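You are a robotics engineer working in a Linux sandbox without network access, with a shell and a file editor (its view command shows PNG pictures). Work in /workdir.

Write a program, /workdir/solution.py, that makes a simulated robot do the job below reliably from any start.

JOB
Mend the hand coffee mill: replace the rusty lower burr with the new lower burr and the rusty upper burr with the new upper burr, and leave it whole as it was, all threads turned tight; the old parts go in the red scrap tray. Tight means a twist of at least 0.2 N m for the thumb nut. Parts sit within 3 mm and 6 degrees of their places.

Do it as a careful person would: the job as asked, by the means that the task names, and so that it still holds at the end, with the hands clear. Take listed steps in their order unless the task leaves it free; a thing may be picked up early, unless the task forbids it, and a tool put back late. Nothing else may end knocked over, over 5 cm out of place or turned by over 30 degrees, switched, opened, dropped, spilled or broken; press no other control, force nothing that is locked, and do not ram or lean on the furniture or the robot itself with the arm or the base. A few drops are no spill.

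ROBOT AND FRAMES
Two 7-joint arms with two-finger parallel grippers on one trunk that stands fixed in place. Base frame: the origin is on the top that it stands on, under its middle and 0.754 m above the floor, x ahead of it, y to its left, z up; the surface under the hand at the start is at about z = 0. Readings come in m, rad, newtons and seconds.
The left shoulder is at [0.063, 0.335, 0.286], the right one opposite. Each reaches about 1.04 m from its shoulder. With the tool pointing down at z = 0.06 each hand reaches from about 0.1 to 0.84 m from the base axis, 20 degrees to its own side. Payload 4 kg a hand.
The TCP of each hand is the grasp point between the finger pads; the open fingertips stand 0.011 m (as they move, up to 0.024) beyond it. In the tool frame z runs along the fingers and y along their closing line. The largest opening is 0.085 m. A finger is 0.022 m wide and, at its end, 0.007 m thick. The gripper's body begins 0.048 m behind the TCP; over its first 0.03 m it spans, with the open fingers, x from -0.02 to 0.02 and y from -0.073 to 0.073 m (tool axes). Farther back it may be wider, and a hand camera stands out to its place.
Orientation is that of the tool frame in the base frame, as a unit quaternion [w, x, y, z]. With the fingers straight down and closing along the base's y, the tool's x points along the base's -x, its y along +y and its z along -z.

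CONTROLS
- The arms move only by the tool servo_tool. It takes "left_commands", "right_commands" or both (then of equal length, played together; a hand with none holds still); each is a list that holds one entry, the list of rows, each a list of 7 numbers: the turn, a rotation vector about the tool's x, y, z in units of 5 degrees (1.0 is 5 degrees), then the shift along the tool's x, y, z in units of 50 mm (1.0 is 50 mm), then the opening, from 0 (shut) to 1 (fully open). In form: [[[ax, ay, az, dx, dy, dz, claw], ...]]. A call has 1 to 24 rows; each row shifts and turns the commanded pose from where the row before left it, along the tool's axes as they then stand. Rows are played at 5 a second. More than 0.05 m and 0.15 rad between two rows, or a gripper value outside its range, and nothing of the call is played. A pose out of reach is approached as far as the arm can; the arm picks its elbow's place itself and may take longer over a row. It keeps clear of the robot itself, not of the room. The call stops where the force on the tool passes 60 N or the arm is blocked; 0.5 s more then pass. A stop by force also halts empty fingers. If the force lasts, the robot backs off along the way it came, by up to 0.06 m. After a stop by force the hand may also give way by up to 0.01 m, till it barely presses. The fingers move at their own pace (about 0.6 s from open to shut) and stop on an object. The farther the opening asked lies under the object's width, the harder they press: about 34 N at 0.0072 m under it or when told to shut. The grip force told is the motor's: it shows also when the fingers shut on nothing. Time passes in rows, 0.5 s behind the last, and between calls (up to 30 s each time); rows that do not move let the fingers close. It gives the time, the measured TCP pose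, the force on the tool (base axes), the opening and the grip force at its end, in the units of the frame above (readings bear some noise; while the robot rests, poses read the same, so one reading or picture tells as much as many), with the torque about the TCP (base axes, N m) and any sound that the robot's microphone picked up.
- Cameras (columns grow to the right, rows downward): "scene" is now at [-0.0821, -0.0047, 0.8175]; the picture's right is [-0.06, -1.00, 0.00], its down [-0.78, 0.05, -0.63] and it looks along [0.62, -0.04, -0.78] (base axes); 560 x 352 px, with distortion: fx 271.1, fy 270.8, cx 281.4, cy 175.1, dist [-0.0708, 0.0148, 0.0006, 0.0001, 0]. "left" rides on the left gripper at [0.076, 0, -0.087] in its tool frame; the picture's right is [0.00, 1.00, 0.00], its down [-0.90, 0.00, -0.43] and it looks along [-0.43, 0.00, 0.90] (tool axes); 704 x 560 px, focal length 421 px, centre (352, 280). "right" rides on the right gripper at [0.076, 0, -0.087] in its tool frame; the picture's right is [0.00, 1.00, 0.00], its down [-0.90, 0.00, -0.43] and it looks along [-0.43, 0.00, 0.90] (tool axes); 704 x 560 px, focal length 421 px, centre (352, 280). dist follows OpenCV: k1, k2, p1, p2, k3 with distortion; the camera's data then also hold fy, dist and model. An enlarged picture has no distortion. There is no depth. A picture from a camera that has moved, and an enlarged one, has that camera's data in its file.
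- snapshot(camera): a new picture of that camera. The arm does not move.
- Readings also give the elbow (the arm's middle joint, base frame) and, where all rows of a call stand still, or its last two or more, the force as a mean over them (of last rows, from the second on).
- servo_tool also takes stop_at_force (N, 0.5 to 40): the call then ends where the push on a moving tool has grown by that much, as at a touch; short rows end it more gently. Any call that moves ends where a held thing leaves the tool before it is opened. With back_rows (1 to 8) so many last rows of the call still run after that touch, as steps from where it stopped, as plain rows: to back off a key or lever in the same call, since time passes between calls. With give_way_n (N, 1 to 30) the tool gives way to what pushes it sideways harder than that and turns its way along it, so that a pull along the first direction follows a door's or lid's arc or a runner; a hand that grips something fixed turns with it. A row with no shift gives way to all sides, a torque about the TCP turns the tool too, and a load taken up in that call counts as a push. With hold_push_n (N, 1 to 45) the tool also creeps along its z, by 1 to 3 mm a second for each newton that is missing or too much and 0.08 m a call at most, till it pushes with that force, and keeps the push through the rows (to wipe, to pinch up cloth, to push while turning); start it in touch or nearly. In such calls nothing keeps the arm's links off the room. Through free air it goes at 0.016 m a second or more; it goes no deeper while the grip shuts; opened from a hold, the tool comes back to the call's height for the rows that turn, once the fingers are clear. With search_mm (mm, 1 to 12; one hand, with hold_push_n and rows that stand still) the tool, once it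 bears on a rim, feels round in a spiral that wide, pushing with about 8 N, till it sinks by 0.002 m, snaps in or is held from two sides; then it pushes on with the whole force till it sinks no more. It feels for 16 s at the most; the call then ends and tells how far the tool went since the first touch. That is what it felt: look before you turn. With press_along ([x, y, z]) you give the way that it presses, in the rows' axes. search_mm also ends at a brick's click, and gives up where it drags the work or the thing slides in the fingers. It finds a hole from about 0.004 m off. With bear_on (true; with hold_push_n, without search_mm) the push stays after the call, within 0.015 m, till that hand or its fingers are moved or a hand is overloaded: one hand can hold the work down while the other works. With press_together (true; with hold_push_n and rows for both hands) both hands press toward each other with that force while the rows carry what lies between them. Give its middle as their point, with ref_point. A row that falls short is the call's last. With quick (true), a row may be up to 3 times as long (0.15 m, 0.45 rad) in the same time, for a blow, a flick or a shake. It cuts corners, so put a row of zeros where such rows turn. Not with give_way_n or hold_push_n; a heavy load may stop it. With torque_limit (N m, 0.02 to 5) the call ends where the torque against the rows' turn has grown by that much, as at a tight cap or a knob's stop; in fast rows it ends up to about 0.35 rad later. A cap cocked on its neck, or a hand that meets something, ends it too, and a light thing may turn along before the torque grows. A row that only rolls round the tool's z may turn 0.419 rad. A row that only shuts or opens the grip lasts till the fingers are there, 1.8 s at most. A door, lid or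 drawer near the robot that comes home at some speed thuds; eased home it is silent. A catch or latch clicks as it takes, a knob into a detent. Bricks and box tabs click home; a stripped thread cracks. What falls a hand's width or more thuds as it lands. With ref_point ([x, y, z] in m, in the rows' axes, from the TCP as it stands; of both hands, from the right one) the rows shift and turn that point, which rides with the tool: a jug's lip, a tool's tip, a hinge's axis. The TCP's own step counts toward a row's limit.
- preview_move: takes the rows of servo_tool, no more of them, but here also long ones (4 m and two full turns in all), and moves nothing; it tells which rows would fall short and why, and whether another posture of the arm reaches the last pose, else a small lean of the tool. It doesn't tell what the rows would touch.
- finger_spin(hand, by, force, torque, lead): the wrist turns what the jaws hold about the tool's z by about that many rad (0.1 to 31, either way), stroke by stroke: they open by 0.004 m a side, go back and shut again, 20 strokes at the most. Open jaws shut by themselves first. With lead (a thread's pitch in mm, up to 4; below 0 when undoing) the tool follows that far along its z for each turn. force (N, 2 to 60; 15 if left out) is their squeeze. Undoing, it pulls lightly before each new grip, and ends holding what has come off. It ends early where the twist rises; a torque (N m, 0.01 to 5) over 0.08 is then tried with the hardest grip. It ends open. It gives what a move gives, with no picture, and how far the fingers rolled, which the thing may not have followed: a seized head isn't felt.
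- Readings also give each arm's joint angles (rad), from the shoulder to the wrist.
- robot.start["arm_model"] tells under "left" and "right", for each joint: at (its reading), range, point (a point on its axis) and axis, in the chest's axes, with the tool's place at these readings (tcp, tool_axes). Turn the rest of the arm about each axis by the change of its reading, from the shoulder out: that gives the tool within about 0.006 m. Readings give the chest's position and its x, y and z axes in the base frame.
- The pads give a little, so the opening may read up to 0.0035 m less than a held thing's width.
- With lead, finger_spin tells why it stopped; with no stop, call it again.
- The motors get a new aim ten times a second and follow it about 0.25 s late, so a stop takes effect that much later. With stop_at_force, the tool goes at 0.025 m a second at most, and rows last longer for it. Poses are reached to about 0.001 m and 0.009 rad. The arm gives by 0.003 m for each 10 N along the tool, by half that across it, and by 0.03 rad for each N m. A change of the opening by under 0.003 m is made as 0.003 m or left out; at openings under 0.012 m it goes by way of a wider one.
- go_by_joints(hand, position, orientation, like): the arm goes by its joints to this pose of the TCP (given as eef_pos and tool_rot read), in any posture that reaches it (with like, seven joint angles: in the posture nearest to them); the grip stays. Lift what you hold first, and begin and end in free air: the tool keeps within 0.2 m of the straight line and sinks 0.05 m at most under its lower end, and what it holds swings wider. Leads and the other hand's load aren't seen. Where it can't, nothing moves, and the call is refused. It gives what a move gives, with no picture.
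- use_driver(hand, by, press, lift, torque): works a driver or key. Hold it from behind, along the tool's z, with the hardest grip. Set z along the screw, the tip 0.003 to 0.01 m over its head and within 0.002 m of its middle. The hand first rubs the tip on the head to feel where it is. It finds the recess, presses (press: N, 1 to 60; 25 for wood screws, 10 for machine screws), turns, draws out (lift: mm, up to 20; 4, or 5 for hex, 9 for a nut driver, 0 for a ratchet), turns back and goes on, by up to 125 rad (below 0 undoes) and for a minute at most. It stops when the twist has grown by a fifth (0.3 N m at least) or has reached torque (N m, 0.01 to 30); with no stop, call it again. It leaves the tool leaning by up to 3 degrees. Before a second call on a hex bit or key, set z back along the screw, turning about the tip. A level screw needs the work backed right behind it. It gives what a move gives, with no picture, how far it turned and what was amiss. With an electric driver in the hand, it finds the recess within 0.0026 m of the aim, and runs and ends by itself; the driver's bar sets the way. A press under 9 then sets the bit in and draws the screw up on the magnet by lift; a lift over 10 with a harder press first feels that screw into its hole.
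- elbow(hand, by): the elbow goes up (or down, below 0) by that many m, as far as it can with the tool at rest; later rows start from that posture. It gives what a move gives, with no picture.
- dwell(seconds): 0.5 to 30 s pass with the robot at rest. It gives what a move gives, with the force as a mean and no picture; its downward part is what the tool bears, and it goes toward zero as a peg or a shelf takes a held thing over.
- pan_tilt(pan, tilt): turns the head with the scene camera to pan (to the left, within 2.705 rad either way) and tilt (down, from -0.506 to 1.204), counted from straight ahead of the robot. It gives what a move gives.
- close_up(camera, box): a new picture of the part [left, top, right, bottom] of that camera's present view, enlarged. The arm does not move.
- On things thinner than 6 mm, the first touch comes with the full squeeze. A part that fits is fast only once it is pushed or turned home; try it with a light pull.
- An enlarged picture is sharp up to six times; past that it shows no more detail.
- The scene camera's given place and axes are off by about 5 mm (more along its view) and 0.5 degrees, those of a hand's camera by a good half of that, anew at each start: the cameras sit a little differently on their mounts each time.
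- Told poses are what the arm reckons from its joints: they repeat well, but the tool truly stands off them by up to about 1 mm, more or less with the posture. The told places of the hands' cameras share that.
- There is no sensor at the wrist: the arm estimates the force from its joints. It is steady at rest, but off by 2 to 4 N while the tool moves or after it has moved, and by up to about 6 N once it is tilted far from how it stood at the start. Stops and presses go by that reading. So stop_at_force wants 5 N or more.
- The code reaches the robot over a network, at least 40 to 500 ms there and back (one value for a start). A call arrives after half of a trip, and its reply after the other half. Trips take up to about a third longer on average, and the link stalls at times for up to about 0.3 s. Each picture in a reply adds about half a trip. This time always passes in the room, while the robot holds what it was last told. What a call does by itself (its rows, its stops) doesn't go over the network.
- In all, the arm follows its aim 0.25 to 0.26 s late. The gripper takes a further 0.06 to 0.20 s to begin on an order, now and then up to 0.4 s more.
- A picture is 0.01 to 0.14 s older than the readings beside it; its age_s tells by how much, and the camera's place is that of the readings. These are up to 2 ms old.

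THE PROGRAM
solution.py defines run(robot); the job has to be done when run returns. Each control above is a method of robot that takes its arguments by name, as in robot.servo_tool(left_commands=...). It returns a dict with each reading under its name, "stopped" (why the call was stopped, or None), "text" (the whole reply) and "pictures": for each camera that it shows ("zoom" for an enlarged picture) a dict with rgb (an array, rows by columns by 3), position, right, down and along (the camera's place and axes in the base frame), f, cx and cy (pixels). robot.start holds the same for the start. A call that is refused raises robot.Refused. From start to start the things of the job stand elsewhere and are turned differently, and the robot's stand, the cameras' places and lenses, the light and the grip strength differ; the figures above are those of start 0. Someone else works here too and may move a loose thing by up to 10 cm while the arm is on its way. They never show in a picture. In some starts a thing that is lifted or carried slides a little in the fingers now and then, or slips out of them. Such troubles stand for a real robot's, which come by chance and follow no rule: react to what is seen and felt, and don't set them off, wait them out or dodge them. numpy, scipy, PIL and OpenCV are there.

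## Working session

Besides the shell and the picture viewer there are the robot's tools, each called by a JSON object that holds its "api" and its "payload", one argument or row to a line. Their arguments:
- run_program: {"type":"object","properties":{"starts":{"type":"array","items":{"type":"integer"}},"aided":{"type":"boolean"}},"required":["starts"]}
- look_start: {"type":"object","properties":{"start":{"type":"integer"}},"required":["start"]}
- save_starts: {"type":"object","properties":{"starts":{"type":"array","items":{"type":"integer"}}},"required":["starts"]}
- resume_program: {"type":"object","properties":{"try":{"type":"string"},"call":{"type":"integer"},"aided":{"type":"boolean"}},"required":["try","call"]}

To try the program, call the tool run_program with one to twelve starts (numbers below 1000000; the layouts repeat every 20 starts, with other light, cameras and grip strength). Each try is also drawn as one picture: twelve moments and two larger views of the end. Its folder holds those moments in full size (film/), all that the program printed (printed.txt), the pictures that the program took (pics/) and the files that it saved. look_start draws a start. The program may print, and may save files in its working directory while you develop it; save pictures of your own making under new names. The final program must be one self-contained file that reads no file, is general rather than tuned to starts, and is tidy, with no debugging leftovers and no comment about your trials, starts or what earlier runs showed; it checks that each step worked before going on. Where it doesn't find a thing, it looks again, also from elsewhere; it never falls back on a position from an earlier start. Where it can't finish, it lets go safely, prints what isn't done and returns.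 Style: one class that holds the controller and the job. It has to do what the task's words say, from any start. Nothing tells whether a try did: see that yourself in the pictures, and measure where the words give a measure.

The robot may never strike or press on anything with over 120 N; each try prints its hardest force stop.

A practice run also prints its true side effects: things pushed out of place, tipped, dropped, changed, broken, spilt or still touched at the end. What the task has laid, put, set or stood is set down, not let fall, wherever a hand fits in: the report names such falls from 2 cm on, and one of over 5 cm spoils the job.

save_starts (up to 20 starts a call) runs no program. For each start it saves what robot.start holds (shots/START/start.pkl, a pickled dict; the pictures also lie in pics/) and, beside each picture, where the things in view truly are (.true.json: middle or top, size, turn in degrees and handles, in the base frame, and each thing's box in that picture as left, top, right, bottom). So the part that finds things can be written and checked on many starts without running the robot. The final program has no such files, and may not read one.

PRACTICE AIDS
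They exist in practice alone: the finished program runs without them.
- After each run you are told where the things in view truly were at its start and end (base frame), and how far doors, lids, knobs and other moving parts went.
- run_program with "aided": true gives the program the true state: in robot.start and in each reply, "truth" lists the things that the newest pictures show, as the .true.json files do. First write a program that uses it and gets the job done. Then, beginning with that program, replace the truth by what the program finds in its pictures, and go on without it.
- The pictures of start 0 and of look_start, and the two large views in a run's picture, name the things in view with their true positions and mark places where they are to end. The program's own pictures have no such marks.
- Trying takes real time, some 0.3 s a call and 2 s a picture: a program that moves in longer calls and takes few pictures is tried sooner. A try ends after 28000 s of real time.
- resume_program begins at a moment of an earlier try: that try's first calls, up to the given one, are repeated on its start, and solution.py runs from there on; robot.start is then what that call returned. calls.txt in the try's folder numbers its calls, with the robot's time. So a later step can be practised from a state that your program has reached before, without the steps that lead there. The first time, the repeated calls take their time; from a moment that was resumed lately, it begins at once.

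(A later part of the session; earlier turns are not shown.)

```bash
cd /workdir; sed -n 330,800p dev/core.py
```

```text
            raise RuntimeError(f"the {hand} hand did not get where it should")

    def swing(self, hand, goal):
        """Move by the joints, in short stretches, keeping the elbow up."""
        side = SIDE[hand]
        upright = max(goal[2, 2], self.aim[hand][2, 2]) < -0.99
        for pose in self.path(hand, self.aim[hand], goal, 0.45, 360 if upright else 45):
            bearing = np.radians(self.bearing(hand, pose))
            wrist = np.radians(self.heading(hand, pose)) - bearing
            self.reading = self.robot.go_by_joints(
                hand=hand, position=pose[:3, 3].tolist(),
                orientation=np.roll(Rotation.from_matrix(pose[:3, :3]).as_quat(), 1).tolist(),
                like=[-side * bearing, 0.4, 0, 1.5, 0, 1.2, -side * wrist])
            self.aim[hand] = self.tool(hand) if self.reading["stopped"] else pose
            self.follow_held(hand)
            if self.reading["stopped"]:
                raise RuntimeError(f"the {hand} hand did not get where it should")

    def raised(self, hand, tool):
        """The tool lifted clear of the bench, and set more upright where the arm needs that."""
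        high = shift(z=max(0, self.safe_height() - tool[2, 3])) @ tool
        upright = shift(*high[:3, 3]) @ attitude(self.heading(hand, tool), 0)
        return min([high, *self.path(hand, high, upright, 1)], key=lambda p: self.strain(hand, p))

    def travel(self, hand, goal):
        """Go up, across over everything on the bench, and down to the goal."""
        start = self.aim[hand]
        turning = norm(turn_of(inv(start) @ goal)) > 18
        if turning or norm((goal - start)[:2, 3]) > 0.03:
            if start[2, 3] < self.safe_height() - 0.003:
                self.move(hand, self.raised(hand, start))
            across = self.move if self.held and not turning else self.swing
            across(hand, self.raised(hand, goal))
        if not np.allclose(self.aim[hand], goal, atol=1e-4):
            self.move(hand, goal, wary=self.upset and goal[2, 3] < SHAFT_TOP)

    def safe_height(self):
        hanging = 0.035
        if self.held:
            hanging = max(hanging, (self.aim[self.held.hand] - self.pose[self.held.name])[2, 3])
        return SHAFT_TOP + 0.025 + hanging

    def feel(self, hand, by, ledges=(), force=7):
        """Move straight up or down until something resists; tell whether nothing did.

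        The hand slows down at the ledges, the distances where a touch is likely.
        """
        start, gone, poses = self.aim[hand], 0.0, []
        while not poses or gone < abs(by):
            slow = any(abs(gone - abs(ledge)) < 0.008 for ledge in ledges)
            gone = min(abs(by), gone + (0.0015 if slow else 0.005))
            poses.append(shift(z=np.sign(by) * gone) @ start)
        free = self.play(hand, poses, stop_at_force=force)
        if "on the row's line" in self.reading["text"]:
            self.aim[hand] = shift(z=(self.tool(hand) - start)[2, 3]) @ start
        return free

    def roll(self, hand, angle, pitch=0.0, **options):
        """Turn the tool about its own axis, following a thread of that pitch."""
        angles = np.linspace(0, angle, 2 + int(abs(angle) / 23))[1:]
        poses = [self.aim[hand] @ turn(z=a) @ shift(z=pitch * a / 360) for a in angles]
        return self.play(hand, poses, **options)

    def fingers(self, hand, opening):
        self.opening[hand] = opening
        self.play(hand, [self.aim[hand]])

    def stand_by(self, hand):
        """Take a hand out of the other one's way."""
        goal = shift(0.45, 0.37 * SIDE[hand], 0.36) @ attitude(-60 * SIDE[hand], 25)
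        if norm((goal - self.aim[hand])[:3, 3]) > 0.02:
            self.travel(hand, goal)

    @staticmethod
    def hand_boxes(opening):
        """Low and high corners of boxes round fingers, palm, camera and wrist."""
        half, tip = opening / 2, fingertip(opening)
        finger = np.array([
            [(-0.011, half, tip - 0.038), (0.011, half + 0.007, tip)],
            [(-0.008, half, tip - 0.042), (0.008, half + 0.014, tip - 0.006)],
            [(-0.018, half - 0.001, tip - 0.075), (0.018, half + 0.034, tip - 0.041)]])
        boxes = np.sort([
            *finger, *finger * [1, -1, 1],
            [(-0.02, -0.07, -0.09), (0.02, 0.07, -0.048)],
            [(-0.056, -0.04, -0.15), (0.04, 0.04, -0.083)],
            [(0.06, -0.025, -0.125), (0.098, 0.025, -0.095)],
            [(-0.05, -0.05, -0.36), (0.05, 0.05, -0.15)]], axis=1)
        return boxes[:, 0], boxes[:, 1]

    # ---------------------------------------------------------------- seeing

    def view_of(self, hand, picture):
        told = shift(*picture["position"])
        axes = np.column_stack([picture[key] for key in ("right", "down", "along")])
        told[:3, :3] = Rotation.from_matrix(axes).as_matrix()
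        image = np.log(cv2.GaussianBlur(np.float32(picture["rgb"]), (0, 0), 0.7) + 10)
        return SimpleNamespace(
            hand=hand, image=image, told=told, tool=self.tool(hand), opening=self.width(hand),
            focus=picture["f"], centre=np.array([picture["cx"], picture["cy"]]) - 0.5,
            load=self.bulk(self.held.name) if self.held else None)

    def camera(self, view):
        return view.told @ self.camera_error[view.hand]

    def project(self, view, points):
        local = apply(inv(self.camera(view)), points)
        return view.centre + view.focus * local[..., :2] / np.maximum(local[..., 2:], 0.01)

    @staticmethod
    def sample(image, pixels):
        x, y = np.float32(pixels[..., 0]), np.float32(pixels[..., 1])
        return cv2.remap(image, x, y, cv2.INTER_LINEAR, borderMode=cv2.BORDER_REPLICATE)

    def snapshot(self, hand):
        return self.view_of(hand, self.robot.snapshot(camera=hand)["pictures"][hand])

    def camera_mount(self, hand):
        return inv(self.first_view[hand].tool) @ self.first_view[hand].told

    def viewpoint(self, hand, target, heading, tilt, distance):
        """The tool pose from which the camera looks at the target."""
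        tool = attitude(heading, tilt)
        return shift(*target - apply(tool @ self.camera_mount(hand), distance * UP)) @ tool

    def look_at(self, hand, target, heading, tilt, distance):
        """Aim the camera at the target, headed more straight ahead where the arm needs that."""
        poses = [self.viewpoint(hand, target, k * heading, tilt, distance) for k in (1, 0.5, 0)]
        self.travel(hand, min(poses, key=lambda pose: max(self.strain(hand, pose), 0.01)))

    def close_up(self, hand, points, margin=0.014):
        """An enlarged picture that takes in the points."""
        now = SimpleNamespace(**vars(self.first_view[hand]))
        now.told = self.tool(hand) @ self.camera_mount(hand)
        size = np.array(now.image.shape[1::-1])
        pixels = np.clip(self.project(now, points), 0, size)
        low, high = pixels.min(0), pixels.max(0)
        border = margin * now.focus / norm(points.mean(0) - now.told[:3, 3])
        half = size / 2 * np.clip(((high - low + 2 * border) / size).max(), 0.2, 0.9)
        middle = np.clip((low + high) / 2, half, size - half)
        box = [int(round(v)) for v in (*middle - half, *middle + half)]
        picture = self.robot.close_up(camera=hand, box=box)["pictures"]["zoom"]
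        self.last_view = self.view_of(hand, picture)
        return self.last_view

    def in_sight(self, view, points):
        """Which points lie in the picture and are not hidden by the fingers or their load."""
        pixels = self.project(view, points)
        inside = ((pixels > 4) & (pixels < np.array(view.image.shape[1::-1]) - 5)).all(1)
        if view.load is not None:
            inside &= Delaunay(self.project(view, view.load)).find_simplex(pixels) < 0
        eye = (inv(view.tool) @ self.camera(view))[:3, 3]
        rays = apply(inv(view.tool), points)[:, None] - eye + 1e-9
        low, high = (corners[:6] - eye for corners in self.hand_boxes(view.opening))
        a, b = (low - 0.001) / rays, (high + 0.001) / rays
        enter, leave = np.minimum(a, b).max(2), np.maximum(a, b).min(2)
        return inside & ~((enter < leave) & (enter < 1) & (leave > 0)).any(1)

    @staticmethod
    def showing(kind, eye):
        """The edge points of a shape that it shows to an eye at that place in its frame."""
        rays = kind.edges[:, 0] - eye
        front = np.einsum("nij,nj->ni", kind.edges[:, 2:], rays) < 0
        sharp = (kind.edges[:, 2] * kind.edges[:, -1]).sum(1) < 0.65
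        seen = front.any(1) & (sharp | ~front.all(1)) if kind.hulls else front[:, 0]
        for hull in kind.hulls:
            closing = rays[seen] @ hull.equations[:, :3].T
            meeting = -(hull.equations @ [*eye, 1] + 0.3 * MM) / (closing + 1e-12)
            enter = np.where(closing < 0, meeting, 0).max(1)
            seen[seen.copy()] = enter > np.where(closing > 0, meeting, 1).min(1, initial=1)
        return kind.edges[seen]

    def edges_near(self, view, kind, pose, band):
        """Look across each visible edge point for the four strongest picture edges.

        Gives how each point moves across its edge with the pose, and the
        distances (in m at the thing) and strengths of those picture edges.
        """
        edges = self.showing(kind, (inv(pose) @ self.camera(view))[:3, 3])
        points, tangents = apply(pose, edges[:, 0]), edges[:, 1] @ pose[:3, :3].T
        seen = self.in_sight(view, points)
        if seen.sum() < 12:
            return np.zeros((0, 6)), np.zeros((0, 4)), np.zeros((0, 4)), np.zeros(0)
        points, tangents = points[seen], tangents[seen]
        pixel = apply(inv(self.camera(view)), points)[:, 2].mean() / view.focus
        pixels = self.project(view, points)
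        along = self.project(view, points + 1e-4 * tangents) - pixels
        along /= norm(along, axis=1, keepdims=True)
        across = along[:, ::-1] * [1, -1]
        motions = [*np.eye(3), *(np.cross(np.radians(a), points - pose[:3, 3]) for a in np.eye(3))]
        slopes = np.column_stack([
            ((self.project(view, points + 1e-4 * m) - pixels) * across).sum(1) for m in motions])
        span = int(band / pixel) + 5
        scan = pixels[:, None] + np.arange(-span, span + 1)[:, None] * across[:, None]
        profile = np.mean([self.sample(view.image, scan + k * along[:, None])
                           for k in (-3, -1.5, 0, 1.5, 3)], axis=0)
        change = norm(gaussian_filter1d(profile, 0.8, axis=1, order=1), axis=2)
        before, here, after = change[:, :-2], change[:, 1:-1], change[:, 2:]
        peaks = np.where((here > before) & (here >= after), here, 0)
        fine = np.clip((after - before) / (2 * (2 * here - before - after) + 1e-9), -0.5, 0.5)
        best = np.argsort(-peaks, axis=1)[:, :4]
        offsets = best + 1 - span + np.take_along_axis(fine, best, 1)
        height = np.take_along_axis(peaks, best, 1)
        strength = height ** 2 / (height ** 2 + max(0.015, 3 * np.percentile(change, 30)) ** 2)
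        slack = np.full(len(points), max(0.9 * pixel, 0.3 * MM))
        return slopes * 1e4 * pixel, offsets * pixel, strength, slack

    def fit(self, views, kind, guess, slide=0.005, rise=0.0003, lean=0.2, spin=0.0):
        """Fit a shape to pictures, within the given doubt about its pose.

        Gives the pose and the share of its edges that the pictures bear out.
        """
        doubt = np.array([slide, slide, rise, lean, lean, spin])
        random = np.random.default_rng(0)
        total, pose = np.zeros(6), guess
        for band in (1.6 * slide, 0.5 * slide, 0.15 * slide):
            found = [self.edges_near(view, kind, pose, max(band, MM)) for view in views]
            slopes, offsets, strength, slack = (np.concatenate(part) for part in zip(*found))
            if len(slopes) < 20:
                return guess, 0.0
            slack = np.maximum(slack, 0.06 * band)[:, None]
            slopes, offsets = slopes * doubt / slack, offsets / slack
            odds = strength.ravel().astype(float) ** 2 + 1e-9
            draws = random.choice(odds.size, (400, 5), p=odds / odds.sum())
            steps = self.solve(slopes[draws // 4], offsets.ravel()[draws], 1.0, total)
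            steps[0] = 0
            for keep in (20, 10, 5, 3, 1, 1):
                misses = offsets - (steps @ slopes.T)[:, :, None]
                match = strength * np.exp(-misses ** 2 / 2)
                merit = match.max(2).mean(1) - 0.006 * ((total + steps) ** 2).sum(1)
                match = match[np.argsort(-merit)[:keep]]
                targets = offsets[np.arange(len(offsets)), match.argmax(2)]
                steps = self.solve(slopes[None], targets, 0.3 * match.max(2)[:, :, None], total)
            total = total + steps[0]
            pose = nudge(guess, (total * doubt)[:3], (total * doubt)[3:])
        return pose, float(match.max(2).mean())

    @staticmethod
    def solve(slopes, targets, weights, so_far):
        """Many weighted least-squares steps at once, each drawn toward the first guess."""
        weighted = np.swapaxes(slopes * weights, 1, 2)
        return np.linalg.solve(weighted @ slopes + np.eye(6),
                               weighted @ targets[:, :, None] - so_far[:, None])[:, :, 0]

    @staticmethod
    def colour_mask(view, colour):
        red, green, blue = np.moveaxis(view.image, 2, 0)
        grey = np.abs(red - blue) < 0.3
        light = green - np.percentile(green, 65)
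        return np.float32({
            "steel": grey & (light > -0.5), "iron": grey & (light < -0.25),
            "brass": (green - blue > 0.55) & (red - green < 0.5),
            "rust": (red - green > 0.27) & (np.abs(green - blue - 0.4) < 0.17) & (light < -0.2),
            "red": (red - green > 0.55) & (green - blue < 0.2)}[colour])

    def spots(self, view, kind, level):
        """Poses at that level where the picture has a patch of the shape's colour and size."""
        mask = self.colour_mask(view, kind.colour)
        rows, columns = np.nonzero(mask[::3, ::3])
        camera = self.camera(view)
        pixels = (3 * np.column_stack([columns, rows]) - view.centre) / view.focus
        rays = np.column_stack([pixels, np.ones(len(rows))]) @ camera[:3, :3].T
        rays = rays[rays[:, 2] < -0.4][:30000]
        if not len(rays):
            return []
        depth = (level + kind.face[0, 2] - camera[2, 3]) / rays[:, 2:]
        anchors = camera[:3, 3] + depth * rays
        around = self.surroundings(kind)
        found = []
        for yaw in kind.yaws:
            face, rim = apply(turn(z=yaw), kind.face), apply(turn(z=yaw), around)
            places = anchors - face[0]
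            inner, outer = (self.sample(mask, self.project(view, places[:, None] + p)).mean(1)
                            for p in (face, rim))
            merit = inner - 0.7 * outer
            for _ in range(4):
                best = places[merit.argmax()]
                if merit.max() > 0.42:
                    tied = (merit > merit.max() - 0.03) & (norm(places - best, axis=1) < 0.015)
                    found.append((merit.max(), shift(*places[tied].mean(0)) @ turn(z=yaw)))
                merit[norm(places - best, axis=1) < 0.03] = 0
        return [pose for _, pose in sorted(found, key=lambda item: -item[0])]

    @staticmethod
    def surroundings(kind):
        """Points a little outside the outline of a shape."""
        outward = ring(1, 0, 16, wall=1)[:, 2]
        return kind.bulk[(kind.bulk @ outward.T).argmax(0)] + 0.008 * outward

    def teeth(self, view, pose):
        """How strongly the face of a burr that lies in that pose shows 24 teeth."""
        points = np.array([ring(r, 0, 240)[:, 0] for r in np.arange(18, 26.5, 0.25)])
        light = self.sample(view.image[:, :, 1], self.project(view, apply(pose, points))).mean(0)
        fine, coarse = (gaussian_filter1d(light, blur, mode="wrap") for blur in (0.8, 4))
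        return float(np.median(np.ptp((fine - coarse).reshape(24, 10), axis=1)))

    def coloured(self, view, kind, pose):
        """The share of a shape's visible face that has its colour."""
        face = apply(pose, kind.face)
        pixels = self.project(view, face[self.in_sight(view, face)])
        mask = self.colour_mask(view, kind.colour)
        return self.sample(mask, pixels[None]).mean() if len(pixels) else 0.0

    # ------------------------------------------------------ where things are

    def bulk(self, name):
        return apply(self.pose[name], self.shape[name].bulk)

    def things_at(self, place):
        return [name for name in self.pose if self.place[name] == place]

    def landmark(self):
        """The part by which the mill is best measured as it now stands."""
        return next(name for name in ("hopper", "housing", "base") if self.place[name] == "mill")

    def seat(self, name):
        """Where a part belongs: where it was first seen on the mill, else round the shaft."""
        height = BOARD_TOP + SHAPES[name].seat + (self.nut_gap if name == "thumb nut" else 0)
        return shift(*self.home.get(name, self.pose["base"][:2, 3]), height)

    def off_axis(self, pose):
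        return norm((pose - self.pose["base"])[:2, 3])

    def beyond_board(self, points, inset=0.0):
        """Level vectors from the board's edge, moved inward by the inset, out to the points."""
        local = apply(inv(self.board), points)[..., :2]
        half = BOARD_HALF - inset
        return (local - np.clip(local, -half, half)) @ self.board[:2, :2].T

    def fence(self):
        """The x at which the free space before the board ends."""
        return apply(self.board, BOARD.bulk)[:, 0].min() - 0.08

    def over_tray(self, name, pose):
        if name == "tray" or "tray" not in self.pose:
            return False
        return (np.abs((inv(self.pose["tray"]) @ pose)[:2, 3]) < (0.056, 0.026)).all()

    @staticmethod
    def seated_poses(name, guess):
        """How a part can sit on the mill: upright, and the hopper also cocked in the housing."""
        cocked = shift(z=0.0345) @ turn(y=26) @ shift(z=-0.027)
        yaws = range(0, 360, 20) if name == "hopper" else ()
        return [guess, *(guess @ turn(z=yaw) @ cocked @ turn(z=-yaw) for yaw in yaws)]

    def resting_poses(self, name, guess):
        """How a thing can lie about there: on the board, beside it or leaning on its edge."""
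        spot, upright = shift(*guess[:2, 3]), turn(z=yaw_of(guess))
        if self.over_tray(name, guess):
            return [shift(z=self.pose["tray"][2, 3] + TRAY_FLOOR) @ spot @ upright]
        doubt, foot, poses = 0.01, self.shape[name].foot, []
        out = self.beyond_board(guess[:3, 3], doubt)
        gap = norm(out) - doubt
        if gap < doubt:
            poses.append(shift(z=BOARD_TOP))
        if gap > foot - doubt:
            poses.append(shift())
        if -doubt < gap < foot + doubt:
            lean = np.arctan(BOARD_TOP / (0.95 * foot + np.clip(gap, 0, foot)))
            axis = np.cross(UP, [*out / norm(out), 0])
            poses.append(shift(z=foot * np.sin(lean)) @ turn(*np.degrees(lean) * axis))
        return [spot @ pose @ upright for pose in poses]

    def note_axis(self, axis, trust=1.0):
        """Move the mill, with all that sits on it, toward a measured place of its shaft."""
        by = trust * (axis - self.pose["base"][:2, 3])
        for part in self.things_at("mill"):
            self.pose[part] = shift(*by) @ self.pose[part]

    def note(self, name, pose, place):
        """Record a measured pose. What sits on the mill or in the tray moves with it."""
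        self.place[name] = place
        if place == "mill" and lean_of(pose) < 10:
            moved = self.off_axis(pose) > 0.005
            by = (pose - self.pose["base"])[:2, 3] * moved
            self.home = {part: place + by for part, place in self.home.items()}
            self.note_axis(pose[:2, 3], 1.0 if moved else SHAPES[name].snug)
            if name != "base":
                self.pose[name] = shift(*pose[:2, 3], self.seat(name)[2, 3]) @ turn(z=yaw_of(pose))
            return
        for part in self.things_at(name):
            self.pose[part] = shift(*(pose - self.pose[name])[:3, 3]) @ self.pose[part]
        self.pose[name] = pose
        if self.over_tray(name, pose):
            self.place[name] = "tray"

    def note_release(self):
        """The held part now lies under where it left the fingers."""
        name, self.held = self.held.name, None
        pose = self.pose[name]
        if self.off_axis(pose) < ON_SHAFT:
            self.note(name, self.seat(name) @ turn(z=yaw_of(pose)), "mill")
        else:
            self.note(name, self.resting_poses(name, pose)[0], "bench")

    # --------------------------------------------------------------- finding

    def looks_like(self, view, name, kind, pose, share=0.35):
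        """Whether a shape fitted on the bench has the colour, and a burr the teeth, it should."""
        if name.startswith("new") and kind.lean % 180 == 0:
            toothed = ("lower" in name) == (kind.lean == 0)
            top = kind.bulk[:, 2].max() if kind.lean else 0.012
            if (self.teeth(view, pose @ shift(z=top)) > 0.007) != toothed:
                return False
        return self.coloured(view, kind, pose) > share

    def recognise(self, hand, name, guess, place):
        """Take a close look at the guessed pose and note the thing if it is about there."""
        kind = SHAPES[name]
        view = self.close_up(hand, apply(guess, kind.edges[:, 0]))
        poses = (self.seated_poses if place == "mill" else self.resting_poses)(name, guess)
        spin = 4.0 if len(kind.yaws) > 1 else 0.0
        fits = [self.fit([view], kind, p, 0.007, self.height_doubt, 0.2 + lean_of(p) / 8, spin)
                for p in poses]
        if place == "mill":
            fits[1:] = [fit for fit in fits[1:] if fit[1] > 0.75]
        pose, support = max(fits, key=lambda fit: fit[1])
        share = 0.1 if support > 0.6 else 0.3
        if support < 0.45 or (
                place == "bench" and not self.looks_like(view, name, kind, pose, share)):
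            return False
        self.note(name, pose, "mill" if place == "mill" else "bench")
        return True

    def pick_out(self, view, name, within=np.inf):
        """Find a thing in a picture of the bench, among the patches that are nothing else."""
        kind = SHAPES[name]
        place = "mill" if name == self.landmark() else "bench"
        level = BOARD_TOP + (kind.seat if place == "mill" else 0)
        for guess in self.spots(view, kind, level)[:4]:
            near = norm((guess - self.pose.get(name, guess))[:2, 3]) < within
            if self.board is not None:
                near &= norm(self.beyond_board(guess[:3, 3])) < 0.1
            if near and self.recognise(view.hand, name, guess, place):
                return True
        return False

    def review(self, view):
        """Catch up with loose things in the picture that are no longer where they were."""
        for name in self.things_at("bench"):
            kind, pose = SHAPES[name], self.pose[name]
            visible = self.in_sight(view, apply(pose, kind.face)).mean() > 0.6
            if visible and self.coloured(view, kind, pose) < 0.5:
                self.pick_out(view, name, within=0.14)

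    def overviews(self, hand, *first):
        """Pictures of the bench from above, over one place after another."""
        side = SIDE[hand]
        for x, y, heading in (*first, (0.45, 0.12 * side, 0), (0.5, 0.42 * side, -90 * side),
                              (0.5, 0.1 * side, -90 * side), (0.62, 0.2 * side, 0)):
            self.look_at(hand, np.array([x, y, 0]), heading, 25, 0.52)
            yield self.snapshot(hand)

    def search(self, hand, *names):
        """Look over the bench till one of the things shows."""
        for view in self.overviews(hand):
            if any(self.pick_out(view, name) for name in names):
                return view
        raise RuntimeError(f"the {names[0]} is nowhere to be seen")

    def vacant(self, point):
        """Whether a loose part can be had there: on or near the board, and not in the mill."""
        return (self.off_axis(shift(*point)) > 0.08 and norm(self.beyond_board(point)) < 0.15
                and point[0] > self.fence())

    def how_it_lies(self, views, name, rests):
        """Note the way of lying that the pictures bear out best, if they bear out any.

        Of two that look alike, it is the one nearer to how the part was last known to lie.
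        """
        axis, found = (self.pose[name] @ self.shape[name].lying)[:3, 2], []
        for rest in rests:
```

```bash
cd /workdir; sed -n 800,1289p dev/core.py
```

```text
        for rest in rests:
            spin = 8.0 if len(rest.yaws) > 1 else 0.0
            for pose in self.spots(views[0], rest, BOARD_TOP / 2)[:max(3, len(rest.yaws))]:
                for slide, rise in ((0.012, 0.006), (0.003, 0.002)):
                    pose, support = self.fit(views, rest, pose, slide, rise, 4.0, spin)
                if (support > 0.47 and -0.003 < pose[2, 3] < 0.03 and self.vacant(pose[:3, 3])
                        and self.in_sight(views[0], apply(pose, rest.bulk)).mean() > 0.7
                        and self.looks_like(views[0], name, rest, pose)):
                    shown = len(self.showing(rest, (inv(pose) @ self.camera(views[1]))[:3, 3]))
                    merit = support - 0.42 + 0.03 * axis @ (pose @ rest.lying)[:3, 2]
                    found.append((merit * shown, rest, pose))
        if found:
            _, rest, pose = max(found, key=lambda item: item[0])
            self.shape[name] = rest if rest.lean else SHAPES[name]
            self.note(name, pose if rest.lean else pose @ rest.lying, "bench")
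        return bool(found)

    def examine(self, hand, name):
        """Find a part that may have fallen, and see from two sides which way up it lies."""
        part, last = SHAPES[name], self.bulk(name).mean(0)
        rests = [fallen(part, *rest) for rest in ((), *part.rests)]
        room = ring(1.5 * np.abs(rests[0].bulk).max() / MM, 20)[:, 0]
        for view in self.overviews(hand, (*last[:2], HEADING[hand])):
            spots = [p[:3, 3] for rest in rests for p in self.spots(view, rest, BOARD_TOP / 2)]
            known = [self.pose[other][:3, 3] for other in self.pose if other not in (name, "tray")]
            for spot in sorted(filter(self.vacant, spots), key=lambda spot: norm(spot - last)):
                if norm(known - spot, axis=1).min() < 0.025 or len(known) > len(self.pose) + 3:
                    continue
                known.append(spot)
                views = []
                for tilt in (25, 55):
                    self.look_at(hand, spot, HEADING[hand], tilt, 0.48)
                    views.append(self.close_up(hand, spot + room))
                if self.how_it_lies(views, name, rests):
                    return
        raise RuntimeError(f"the {name} is nowhere to be seen")

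    def find(self, hand, name, lookout):
        """Measure a thing from the lookout, which moves with it; search if it is not there."""
        for _ in range(4):
            if name in self.pose:
                before = self.pose[name].copy()
                self.travel(hand, lookout())
                if self.recognise(hand, name, before, self.place[name]):
                    if norm((self.pose[name] - before)[:3, 3]) < 0.008:
                        return
                    continue
                if self.pick_out(self.snapshot(hand), name):
                    continue
            self.search(hand, name, *([self.landmark()] if self.place[name] == "mill" else []))
        raise RuntimeError(f"the {name} could not be measured")

    def calibrate(self, hand, attitudes):
        """Learn how the camera sits on the hand by measuring the hopper from several sides."""
        slopes, places = [], []
        for heading, tilt in attitudes:
            self.find(hand, "hopper", lambda: self.viewpoint(
                hand, self.bulk("hopper").mean(0), heading, tilt, 0.2 + 0.0007 * tilt))
            view = self.last_view
            pose, _ = self.fit([view], HOPPER, self.pose["hopper"], rise=0.01)
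            rim = apply(pose, HOPPER.face).mean(0)
            axes, ray = view.told[:3, :3], apply(inv(view.told), rim)
            slopes.append(np.column_stack([
                -axes, axes @ np.cross(np.eye(3), np.radians(ray)), np.eye(3)[:, :2]]))
            places.append(rim - (BOARD_TOP + HOPPER.seat + HOPPER.face[0, 2]) * UP)
        doubt = np.array([0.003] * 3 + [0.3] * 3 + [10.0] * 2)
        system = np.vstack([*slopes, np.diag(0.0005 / doubt)])
        error = np.linalg.lstsq(system, np.concatenate([*places, np.zeros(8)]), rcond=None)[0]
        self.camera_error[hand] = shift(*error[:3]) @ turn(*error[3:6])
        self.note_axis(error[6:])
        self.pose["hopper"] = self.seat("hopper")

    def best_turned(self, views, kind, pose, yaws, slide):
        """The best fit of a shape whose yaw is not known."""
        fits = [self.fit(views, kind, pose @ turn(z=yaw), slide, spin=5.0) for yaw in yaws]
        pose, support = max(fits, key=lambda fit: fit[1])
        if support < 0.3:
            raise RuntimeError("the mill and its board could not be made out")
        return pose

    def top_view(self, hand):
        """A picture of the mill from straight above."""
        seat = self.seat("crank")
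        self.travel(hand, self.viewpoint(hand, seat[:3, 3], HEADING[hand], 25, 0.26))
        return self.close_up(hand, apply(seat, ring(60, 12)[:, 0]))

    def measure_crank(self, hand):
        """The yaw of the crank under the thumb nut."""
        seat, view = self.seat("crank"), self.top_view(hand)
        yaw = yaw_of(self.best_turned([view], CRANK_ARM, seat, range(0, 360, 3), 0.0007))
        self.pose["crank"] = seat @ turn(z=yaw)
        return yaw

    def survey(self):
        """Find the mill, calibrate both cameras on it, and find all else on the bench."""
        views = []
        for hand, attitudes in (
                ("left", ((0, 50), (30, 0), (-90, 0), (-90, 50))),
                ("right", ((-70, 0), (160, 0), (45, 0), (70, 50)))):
            self.stand_by(OTHER[hand])
            views.append(self.search(hand, "hopper"))
            self.calibrate(hand, attitudes)
        self.height_doubt = 0.0008
        self.board = self.best_turned(views, BOARD, self.seat("base"), range(-20, 21, 5), 0.03)
        case = self.best_turned(views, CASE, self.seat("base"), range(-45, 45, 5), 0.003)
        self.pose["base"] = self.seat("base") @ turn(z=yaw_of(case))
        self.crank_yaw = self.measure_crank("right")
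        for name in ("new lower burr", "new upper burr"):
            self.search("right", name)
        return True

    # -------------------------------------------------------------- planning

    def obstacles(self, name):
        """Points of all other things, of the space under the mill's overhangs, which a hand
        cannot enter from above, and of a fence round the unseen space before the trunk."""
        fence = [(self.fence(), y, 0.28) for y in np.arange(-0.26, 0.27, 0.04)]
        tall = np.vstack([fence, *(self.bulk(part)[::4] for part in self.things_at("mill"))])
        return np.vstack([*(tall * (1, 1, k) for k in np.arange(0.1, 1.05, 0.1)),
                          *(self.bulk(other)[::2] for other in self.pose if other != name)])

    def clearance(self, tool, opening, obstacles):
        """Room round the hand; less than none where it would cut into a thing, board or table."""
        low, high = self.hand_boxes(opening)
        x, y, z = apply(inv(tool), obstacles).T[:, None] - (low + high).T[:, :, None] / 2
        u, v, w = (high - low).T[:, :, None] / 2
        room = np.maximum(np.maximum(abs(x) - u, abs(y) - v), abs(z) - w).min()
        grid = np.stack(np.meshgrid(*[np.linspace(0, 1, 4)] * 3), -1).reshape(-1, 1, 3)
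        points = apply(tool, low + grid * (high - low))
        ground = BOARD_TOP * (norm(self.beyond_board(points), axis=-1) < 0.003)
        return min(room, 0.015) + 3 * min((points[..., 2] - ground).min(), 0)

    def strain(self, hand, tool):
        """How far a pose is beyond what the arm reaches with ease."""
        wrist = self.from_shoulder(hand, apply(tool, -WRIST_TO_TCP * UP))
        span = np.clip(norm(wrist), 0.28, 0.7)
        droop = np.arccos((span ** 2 + FOREARM ** 2 - UPPER_ARM ** 2) / (2 * span * FOREARM))
        hinge = np.cross(UP, wrist)
        forearm = Rotation.from_rotvec(droop * hinge / norm(hinge)).apply(wrist / norm(wrist))
        x, y, z = forearm @ tool[:3, :3]
        bend, roll = np.arctan2(np.hypot(x, y), z), abs(np.arctan2(y, x))
        return abs(norm(wrist) - span) + 0.1 * max(0, bend - 1.9, roll - 2.88)

    def ease(self, hand, tool, opening, obstacles):
        return self.clearance(tool, opening, obstacles) - self.strain(hand, tool)

    def best_grip(self, hand, name):
        """The tool pose that takes a part most easily; later attempts favour other sides.

        For a part that lies hemmed in it can be a makeshift: tilted or turned about.
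        """
        kind, pose = self.shape[name], self.pose[name]
        favoured = HEADING[hand] * min(1, 1.6 - 0.3 * self.attempt)
        if len(kind.yaws) > 1:
            grips = [(pose @ kind.grip, 0), (pose @ kind.grip @ turn(z=180), MAKESHIFT_COST)]
        else:
            grips = [(pose @ turn(z=yaw - yaw_of(pose)) @ kind.grip, 0.00002 * abs(yaw - favoured))
                     for yaw in (HEADING[hand], *range(-130, 131, 10))]
        if self.place[name] == "mill":
            return grips[0][0]
        pinch = shift(z=fingertip(kind.width) - 0.007)
        grips += [(shift(z=0.002) @ grip @ pinch @ turn(y=tilt) @ inv(pinch), cost + MAKESHIFT_COST)
                  for grip, cost in grips for tilt in (-25, 25)]
        obstacles = self.obstacles(name)
        merits = [self.ease(hand, grip, kind.opening, obstacles) - cost for grip, cost in grips]
        return grips[np.argmax(merits)][0]

    def hover(self, hand, name):
        """The pose over a part from which it is measured and then taken."""
        grip = self.best_grip(hand, name)
        lowest = self.safe_height() if self.place[name] == "mill" else 0
        return shift(z=max(0.06, lowest - grip[2, 3])) @ grip

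    def destination(self, hand, name, goal):
        """The pose in which the held part is to be put down."""
        kind = self.shape[name]
        upright = turn(z=self.crank_yaw + CRANK_DRAG if kind is CRANK else HEADING[hand])
        if goal == "mill":
            return self.seat(name) @ upright @ turn(y=kind.sag)
        if goal == "tray":
            tray = self.pose["tray"]
            tray = tray @ turn(z=180 * (abs(wrap(yaw_of(tray) - HEADING[hand])) > 90))
            taken = sum((inv(tray) @ self.pose[part])[0, 3] for part in self.things_at("tray"))
            return tray @ shift(-0.034 if taken > 0 else 0.034, 0, TRAY_FLOOR + 0.006) @ turn(y=13)
        yaws = range(0, 360, 45) if self.upset else [0]
        return self.free_spot(hand, name, [upright @ turn(z=yaw) for yaw in yaws])

    def free_spot(self, hand, name, attitudes):
        """A pose on the board where the held part and all loose ones are easy to take."""
        kind, obstacles = self.shape[name], self.obstacles(name)
        plan = cKDTree(obstacles[:, :2])
        wish = self.pose["base"][:3, 3] + (-0.08, kind.aside * SIDE[hand], 0)
        grips = [(self.best_grip(hand, other), SHAPES[other].opening)
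                 for other in self.things_at("bench") if other != "tray"]
        filled = [Delaunay(self.bulk(other)[:, :2]) for other in self.pose if other != name]
        spots = [shift(*wish + (x, y, 0))
                 for x in np.arange(-0.04, 0.19, 0.02) for y in np.arange(-0.16, 0.17, 0.02)]
        spots = [s for s in spots if all(area.find_simplex(s[:2, 3]) < 0 for area in filled)]

        def room(pose):
            outline = apply(pose, kind.bulk)
            return (min(plan.query(outline[:, :2])[0].min(), 0.022)
                    - 2 * norm(self.beyond_board(outline, 0.008), axis=1).max()
                    - 0.05 * norm(pose[:3, 3] - wish))

        def merit(pose):
            return (room(pose) + sum(self.clearance(*grip, apply(pose, kind.bulk)) for grip in grips)
                    + min(self.ease(hand, tool, kind.opening, obstacles[::3])
                          for tool in (self.carrying(pose), pose @ kind.grip)))
        roomy = [pose for turned in attitudes
                 for pose in sorted((spot @ turned for spot in spots), key=room)[-40:]]
        return max(roomy, key=merit)

    def carrying(self, pose):
        """The tool pose that brings the held part into that pose."""
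        return pose @ inv(self.held.pose)

    def stand_off(self, pose):
        """The pose from which the camera sees a destination past the held part."""
        tool = self.carrying(pose @ shift(-SHAPES[self.held.name].back))
        return shift(z=self.safe_height() - tool[2, 3]) @ tool

    # -------------------------------------------------------------- handling

    def close_in(self, hand, name):
        """Bring the open fingers down round a part."""
        grip = self.best_grip(hand, name)
        drop = (self.hover(hand, name) - grip)[2, 3] - 0.015
        self.travel(hand, shift(z=drop) @ grip)
        self.feel(hand, (grip - self.aim[hand])[2, 3], [drop - 0.008])
        if (self.tool(hand) - grip)[2, 3] > 0.004:
            raise RuntimeError(f"the fingers met something above the {name}")
        return grip

    def grip(self, hand, name):
        self.fingers(hand, 0.0)
        if abs(self.width(hand) - self.shape[name].width) > 0.0036:
            raise RuntimeError(f"the fingers did not close on the {name}")

    def take(self, hand, name):
        """Grip and lift a part. A toppled one is to be put down a quarter turn nearer upright,
        one in a makeshift grip as it lay, but where there is more room."""
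        kind, part = self.shape[name], SHAPES[name]
        grip = self.close_in(hand, name)
        hold = inv(grip) @ self.pose[name]
        if len(kind.yaws) == 1:
            hold = hold @ turn(z=yaw_of(inv(kind.grip @ hold)))
        if self.place[name] == "mill":
            self.home.setdefault(name, self.pose[name][:2, 3].copy())
        if self.place[name] == "mill" and name == "thumb nut":
            self.unscrew(hand)
            grip = self.tool(hand)
        else:
            self.grip(hand, name)
        if norm(turn_of(kind.grip @ hold)) > 10:
            self.upset = True
        elif kind.lean > 90:
            self.shape[name] = fallen(part, part.midway, *part.rests[0][1:])
        else:
            self.shape[name] = part
        x, _, z = (inv(self.tool(hand)) @ grip)[:3, 3]
        pose = shift(x, 0, z) @ hold @ kind.lying @ inv(self.shape[name].lying)
        self.held = SimpleNamespace(hand=hand, name=name, pose=pose)
        self.place[name] = "hand"
        self.follow_held(hand)
        self.lift(hand)

    def lift(self, hand):
        """Raise the held part off the bench, or up and off the shaft."""
        name = self.held.name
        on_shaft = self.off_axis(self.pose[name]) < ON_SHAFT
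        rise = (SHAFT_TOP + 0.008 if on_shaft else BOARD_TOP + 0.03) - self.pose[name][2, 3]
        if rise > 0 and not self.feel(hand, rise, force=16):
            self.let_go(hand)
            raise RuntimeError(f"the {name} caught on something")

    def let_go(self, hand, room=None):
        kind = self.shape[self.held.name]
        self.note_release()
        self.fingers(hand, self.width(hand) + (room or kind.opening - kind.width))

    def measure_hold(self, hand):
        """See how the part really sits in the fingers; tell whether that is about as it was."""
        name = self.held.name
        kind, before = self.shape[name], self.bulk(name)
        view = self.close_up(hand, before)
        view.load = None
        for doubts in ((0.002, 0.001, 1.5), (0.008, 0.008, 10.0)):
            pose, support = self.fit([view], kind, self.pose[name], *doubts)
            if support > 0.55:
                self.held.pose = inv(view.tool) @ pose
                self.pose[name] = pose
                return norm(self.bulk(name) - before, axis=1).max() < 0.006
        return False

    def lower(self, hand, level, ledges=()):
        """Lower the held part until it bears; give how far it stays above the level."""
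        name = self.held.name
        height = self.pose[name][2, 3]
        self.feel(hand, level - 0.003 - height, [z - height for z in (level, *ledges)], force=6)
        return self.pose[name][2, 3] - level

    def set_down(self, hand, pose, room=None):
        self.travel(hand, shift(z=0.05) @ self.carrying(pose))
        if self.lower(hand, pose[2, 3]) > (0.02 if self.upset else 0.004):
            raise RuntimeError(f"something is in the way of the {self.held.name}")
        self.let_go(hand, room)
        self.move(hand, shift(z=0.04) @ self.aim[hand])

    def thread_on(self, hand, pose):
        """Lower the held part over the shaft onto its seat, feeling for the way where it catches.

        Just before the fit gets close, the arm's sideways error is made up for.
        """
        name = self.held.name
        self.travel(hand, shift(z=SHAFT_TOP + 0.014 - pose[2, 3]) @ self.carrying(pose))
        entry = SHAFT_TOP + 0.005 if SHAPES[name].snug else pose[2, 3] + 0.014
        if self.feel(hand, entry - self.pose[name][2, 3]):
            self.move(hand, shift(*(pose - self.pose[name])[:2, 3], -0.001) @ self.aim[hand])
        ledges = SHAFT_TOP, SHAFT_SHOULDER, pose[2, 3] + 0.008
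        for catches in range(5):
            if self.lower(hand, pose[2, 3], ledges) < 0.004:
                self.let_go(hand)
                return
            if catches:
                down = self.aim[hand][:3, :3].T @ -UP
                self.play(hand, [self.aim[hand]] * 3,
                          hold_push_n=6, search_mm=4, press_along=down.tolist())
                self.aim[hand] = self.tool(hand)
            else:
                self.measure_hold(hand)
        raise RuntimeError(f"the {name} did not go onto its seat")

    def put(self, hand, name, goal):
        def lookout():
            return self.stand_off(self.destination(hand, name, goal))
        if goal == "bench":
            self.travel(hand, self.raised(hand, lookout()))
            self.review(self.snapshot(hand))
        else:
            self.find(hand, "tray" if goal == "tray" else self.landmark(), lookout)
        if not self.measure_hold(hand) and goal == "mill" and self.attempt < ATTEMPTS / 2:
            raise RuntimeError(f"the {name} has shifted in the fingers")
        pose = self.destination(hand, name, goal)
        if goal == "mill":
            self.thread_on(hand, pose)
        else:
            self.set_down(hand, pose, room=0.005 if goal == "tray" else None)

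    # --------------------------------------------------------- the thumb nut

    def stroke(self, hand, start, end, **options):
        """Take a new grip on the nut at one heading and turn it to the other."""
        self.fingers(hand, NUT.opening)
        self.roll(hand, self.heading(hand, self.aim[hand]) - start)
        self.grip(hand, "thumb nut")
        free = self.roll(hand, start - end, THREAD_PITCH, **options)
        self.nut_gap += THREAD_PITCH * (self.heading(hand, self.tool(hand)) - start) / 360
        self.nut_gap = float(np.clip(self.nut_gap, 0, THREAD_LENGTH))
        return free

    def unscrew(self, hand):
        """Undo the nut until a light pull lifts it."""
        for _ in range(12):
            self.stroke(hand, *STROKE)
            before = self.aim[hand]
            if self.nut_gap == THREAD_LENGTH:
                if self.feel(hand, 0.006, [0.003]):
                    return
                self.move(hand, before)
        raise RuntimeError("the thumb nut does not come off")

    def bears(self, hand, twist):
        """Turn the nut on slowly and let go; tell whether it bore that twist."""
        self.reading = self.robot.finger_spin(
            hand=hand, by=1.5, force=30, torque=twist, lead=THREAD_PITCH / MM)
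        self.aim[hand], self.opening[hand] = self.tool(hand), NUT.opening
        return "torque asked for" in self.reading["text"]

    def tighten(self, hand):
        """Run the nut down its thread in long strokes and turn it tight."""
        self.close_in(hand, "thumb nut")
        for _ in range(10):
            stopped = not self.stroke(hand, *STROKE[::-1], torque_limit=0.3)
            if (stopped or not self.nut_gap) and all(self.bears(hand, twist) for twist in TWISTS):
                return
        raise RuntimeError("the thumb nut does not get tight")

    def fish_out(self, hand, side, out=0.004, opening=0.033):
        name = "thumb nut"
        self.opening[hand] = opening
        grip = (self.seat("hopper") @ turn(z=side) @ shift(out, 0, 0.042)
                @ attitude(180 * (abs(wrap(side - 40)) > 90), 0))
        self.travel(hand, shift(z=0.08) @ grip)
        self.feel(hand, -0.08, [0.06, 0.07, 0.08], force=6)
        self.fingers(hand, 0.0)
        if self.width(hand) < 0.014:
            raise RuntimeError("the fingers did not close on the thumb nut")
        self.shape[name] = fallen(NUT, 90, (0, 0, 9), 28, 2, 0)
        self.held = SimpleNamespace(hand=hand, name=name, pose=inv(self.shape[name].grip))
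        self.place[name] = "hand"
        self.follow_held(hand)
        self.lift(hand)

    # --------------------------------------------------------------- the job

    def misfit(self, name):
        """How far the middle of a part is from its place on the mill, in tolerances."""
        yaw, middle = (self.crank_yaw, CRANK_MIDDLE) if name == "crank" else (0, np.zeros(3))
        miss = apply(self.pose[name], middle) - apply(self.seat(name) @ turn(z=yaw), middle)
        return norm(miss[:2]) / PLACE_TOLERANCE

    def back_off(self, hand):
        """After a mishap, take the hand straight up from whatever it was doing."""
        if self.held:
            self.lift(hand)
            return
        if self.opening[hand] == 0:
            self.fingers(hand, self.width(hand) + 0.01)
        self.feel(hand, 0.04, force=16)

    def bring(self, hand, name, goal):
        """Tell whether a part is seen on the mill, in the tray or on the bench; else take it there."""
        if not self.held:
            self.stand_by(OTHER[hand])
            if hand == "left" and "tray" not in self.pose:
                self.search(hand, "tray")
            if self.upset and (self.place[name] != "mill" or self.attempt % 4 == 3):
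                self.examine(hand, name)
            self.upset = self.shape[name] is not SHAPES[name]
            self.opening[hand] = self.shape[name].opening
            if not self.upset:
                self.find(hand, name, lambda: self.hover(hand, name))
                strictness = min(0.9, 0.35 + 0.15 * self.attempt)
                if self.place[name] == goal and (goal != "mill" or self.misfit(name) < strictness):
                    return True
            self.take(hand, name)
        self.put(hand, name, "bench" if self.upset else goal)
        return False

    def fasten(self, hand):
        """Tighten the thumb nut, and see how far that has dragged the crank along."""
        if not self.bring(hand, "thumb nut", "mill"):
            return False
        self.tighten(hand)
        self.measure_crank(hand)
        return True

    def withdraw(self):
        """Put down what is still held and take the hands clear."""
        if self.held:
            self.put(self.held.hand, self.held.name, "bench")
        for hand in (self.busy, OTHER[self.busy]):
            self.stand_by(hand)
        return True

    def persist(self, action, *details):
        """Repeat an action until it tells that it is done, backing off after each mishap."""
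        for self.attempt in range(ATTEMPTS):
            try:
                if self.mishap:
                    self.mishap = False
                    self.back_off(self.busy)
                if action(*details):
                    return True
            except (RuntimeError, self.robot.Refused) as error:
                self.mishap = self.upset = True
                print(f"Mishap: {error}.")
        return False

    def mend(self):
        moves = [(f"bring the {name} to the {goal}", self.bring, hand, name, goal)
                 for hand, name, goal in STEPS]
        fastening = ("tighten the thumb nut", self.fasten, "right")
        plan = [("find the mill and the new burrs", self.survey), *moves, fastening]
        resets = 0
        while plan and resets < 3 and self.persist(*plan[0][1:]):
            del plan[0]
            if not plan and self.misfit("hopper") > 1:
                plan, resets = [*moves[:2], *moves[-3:], fastening], resets + 1
            elif not plan and self.misfit("crank") > 0.8:
                plan, resets = [moves[0], *moves[-2:], fastening], resets + 1
        undone = [step[0] for step in plan]
        if not self.persist(self.withdraw):
            undone.append("take the hands clear")
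        print(f"Not done: {'; '.join(undone)}." if undone else "The mill is mended.")


def run(robot):
    MillMender(robot).mend()
```

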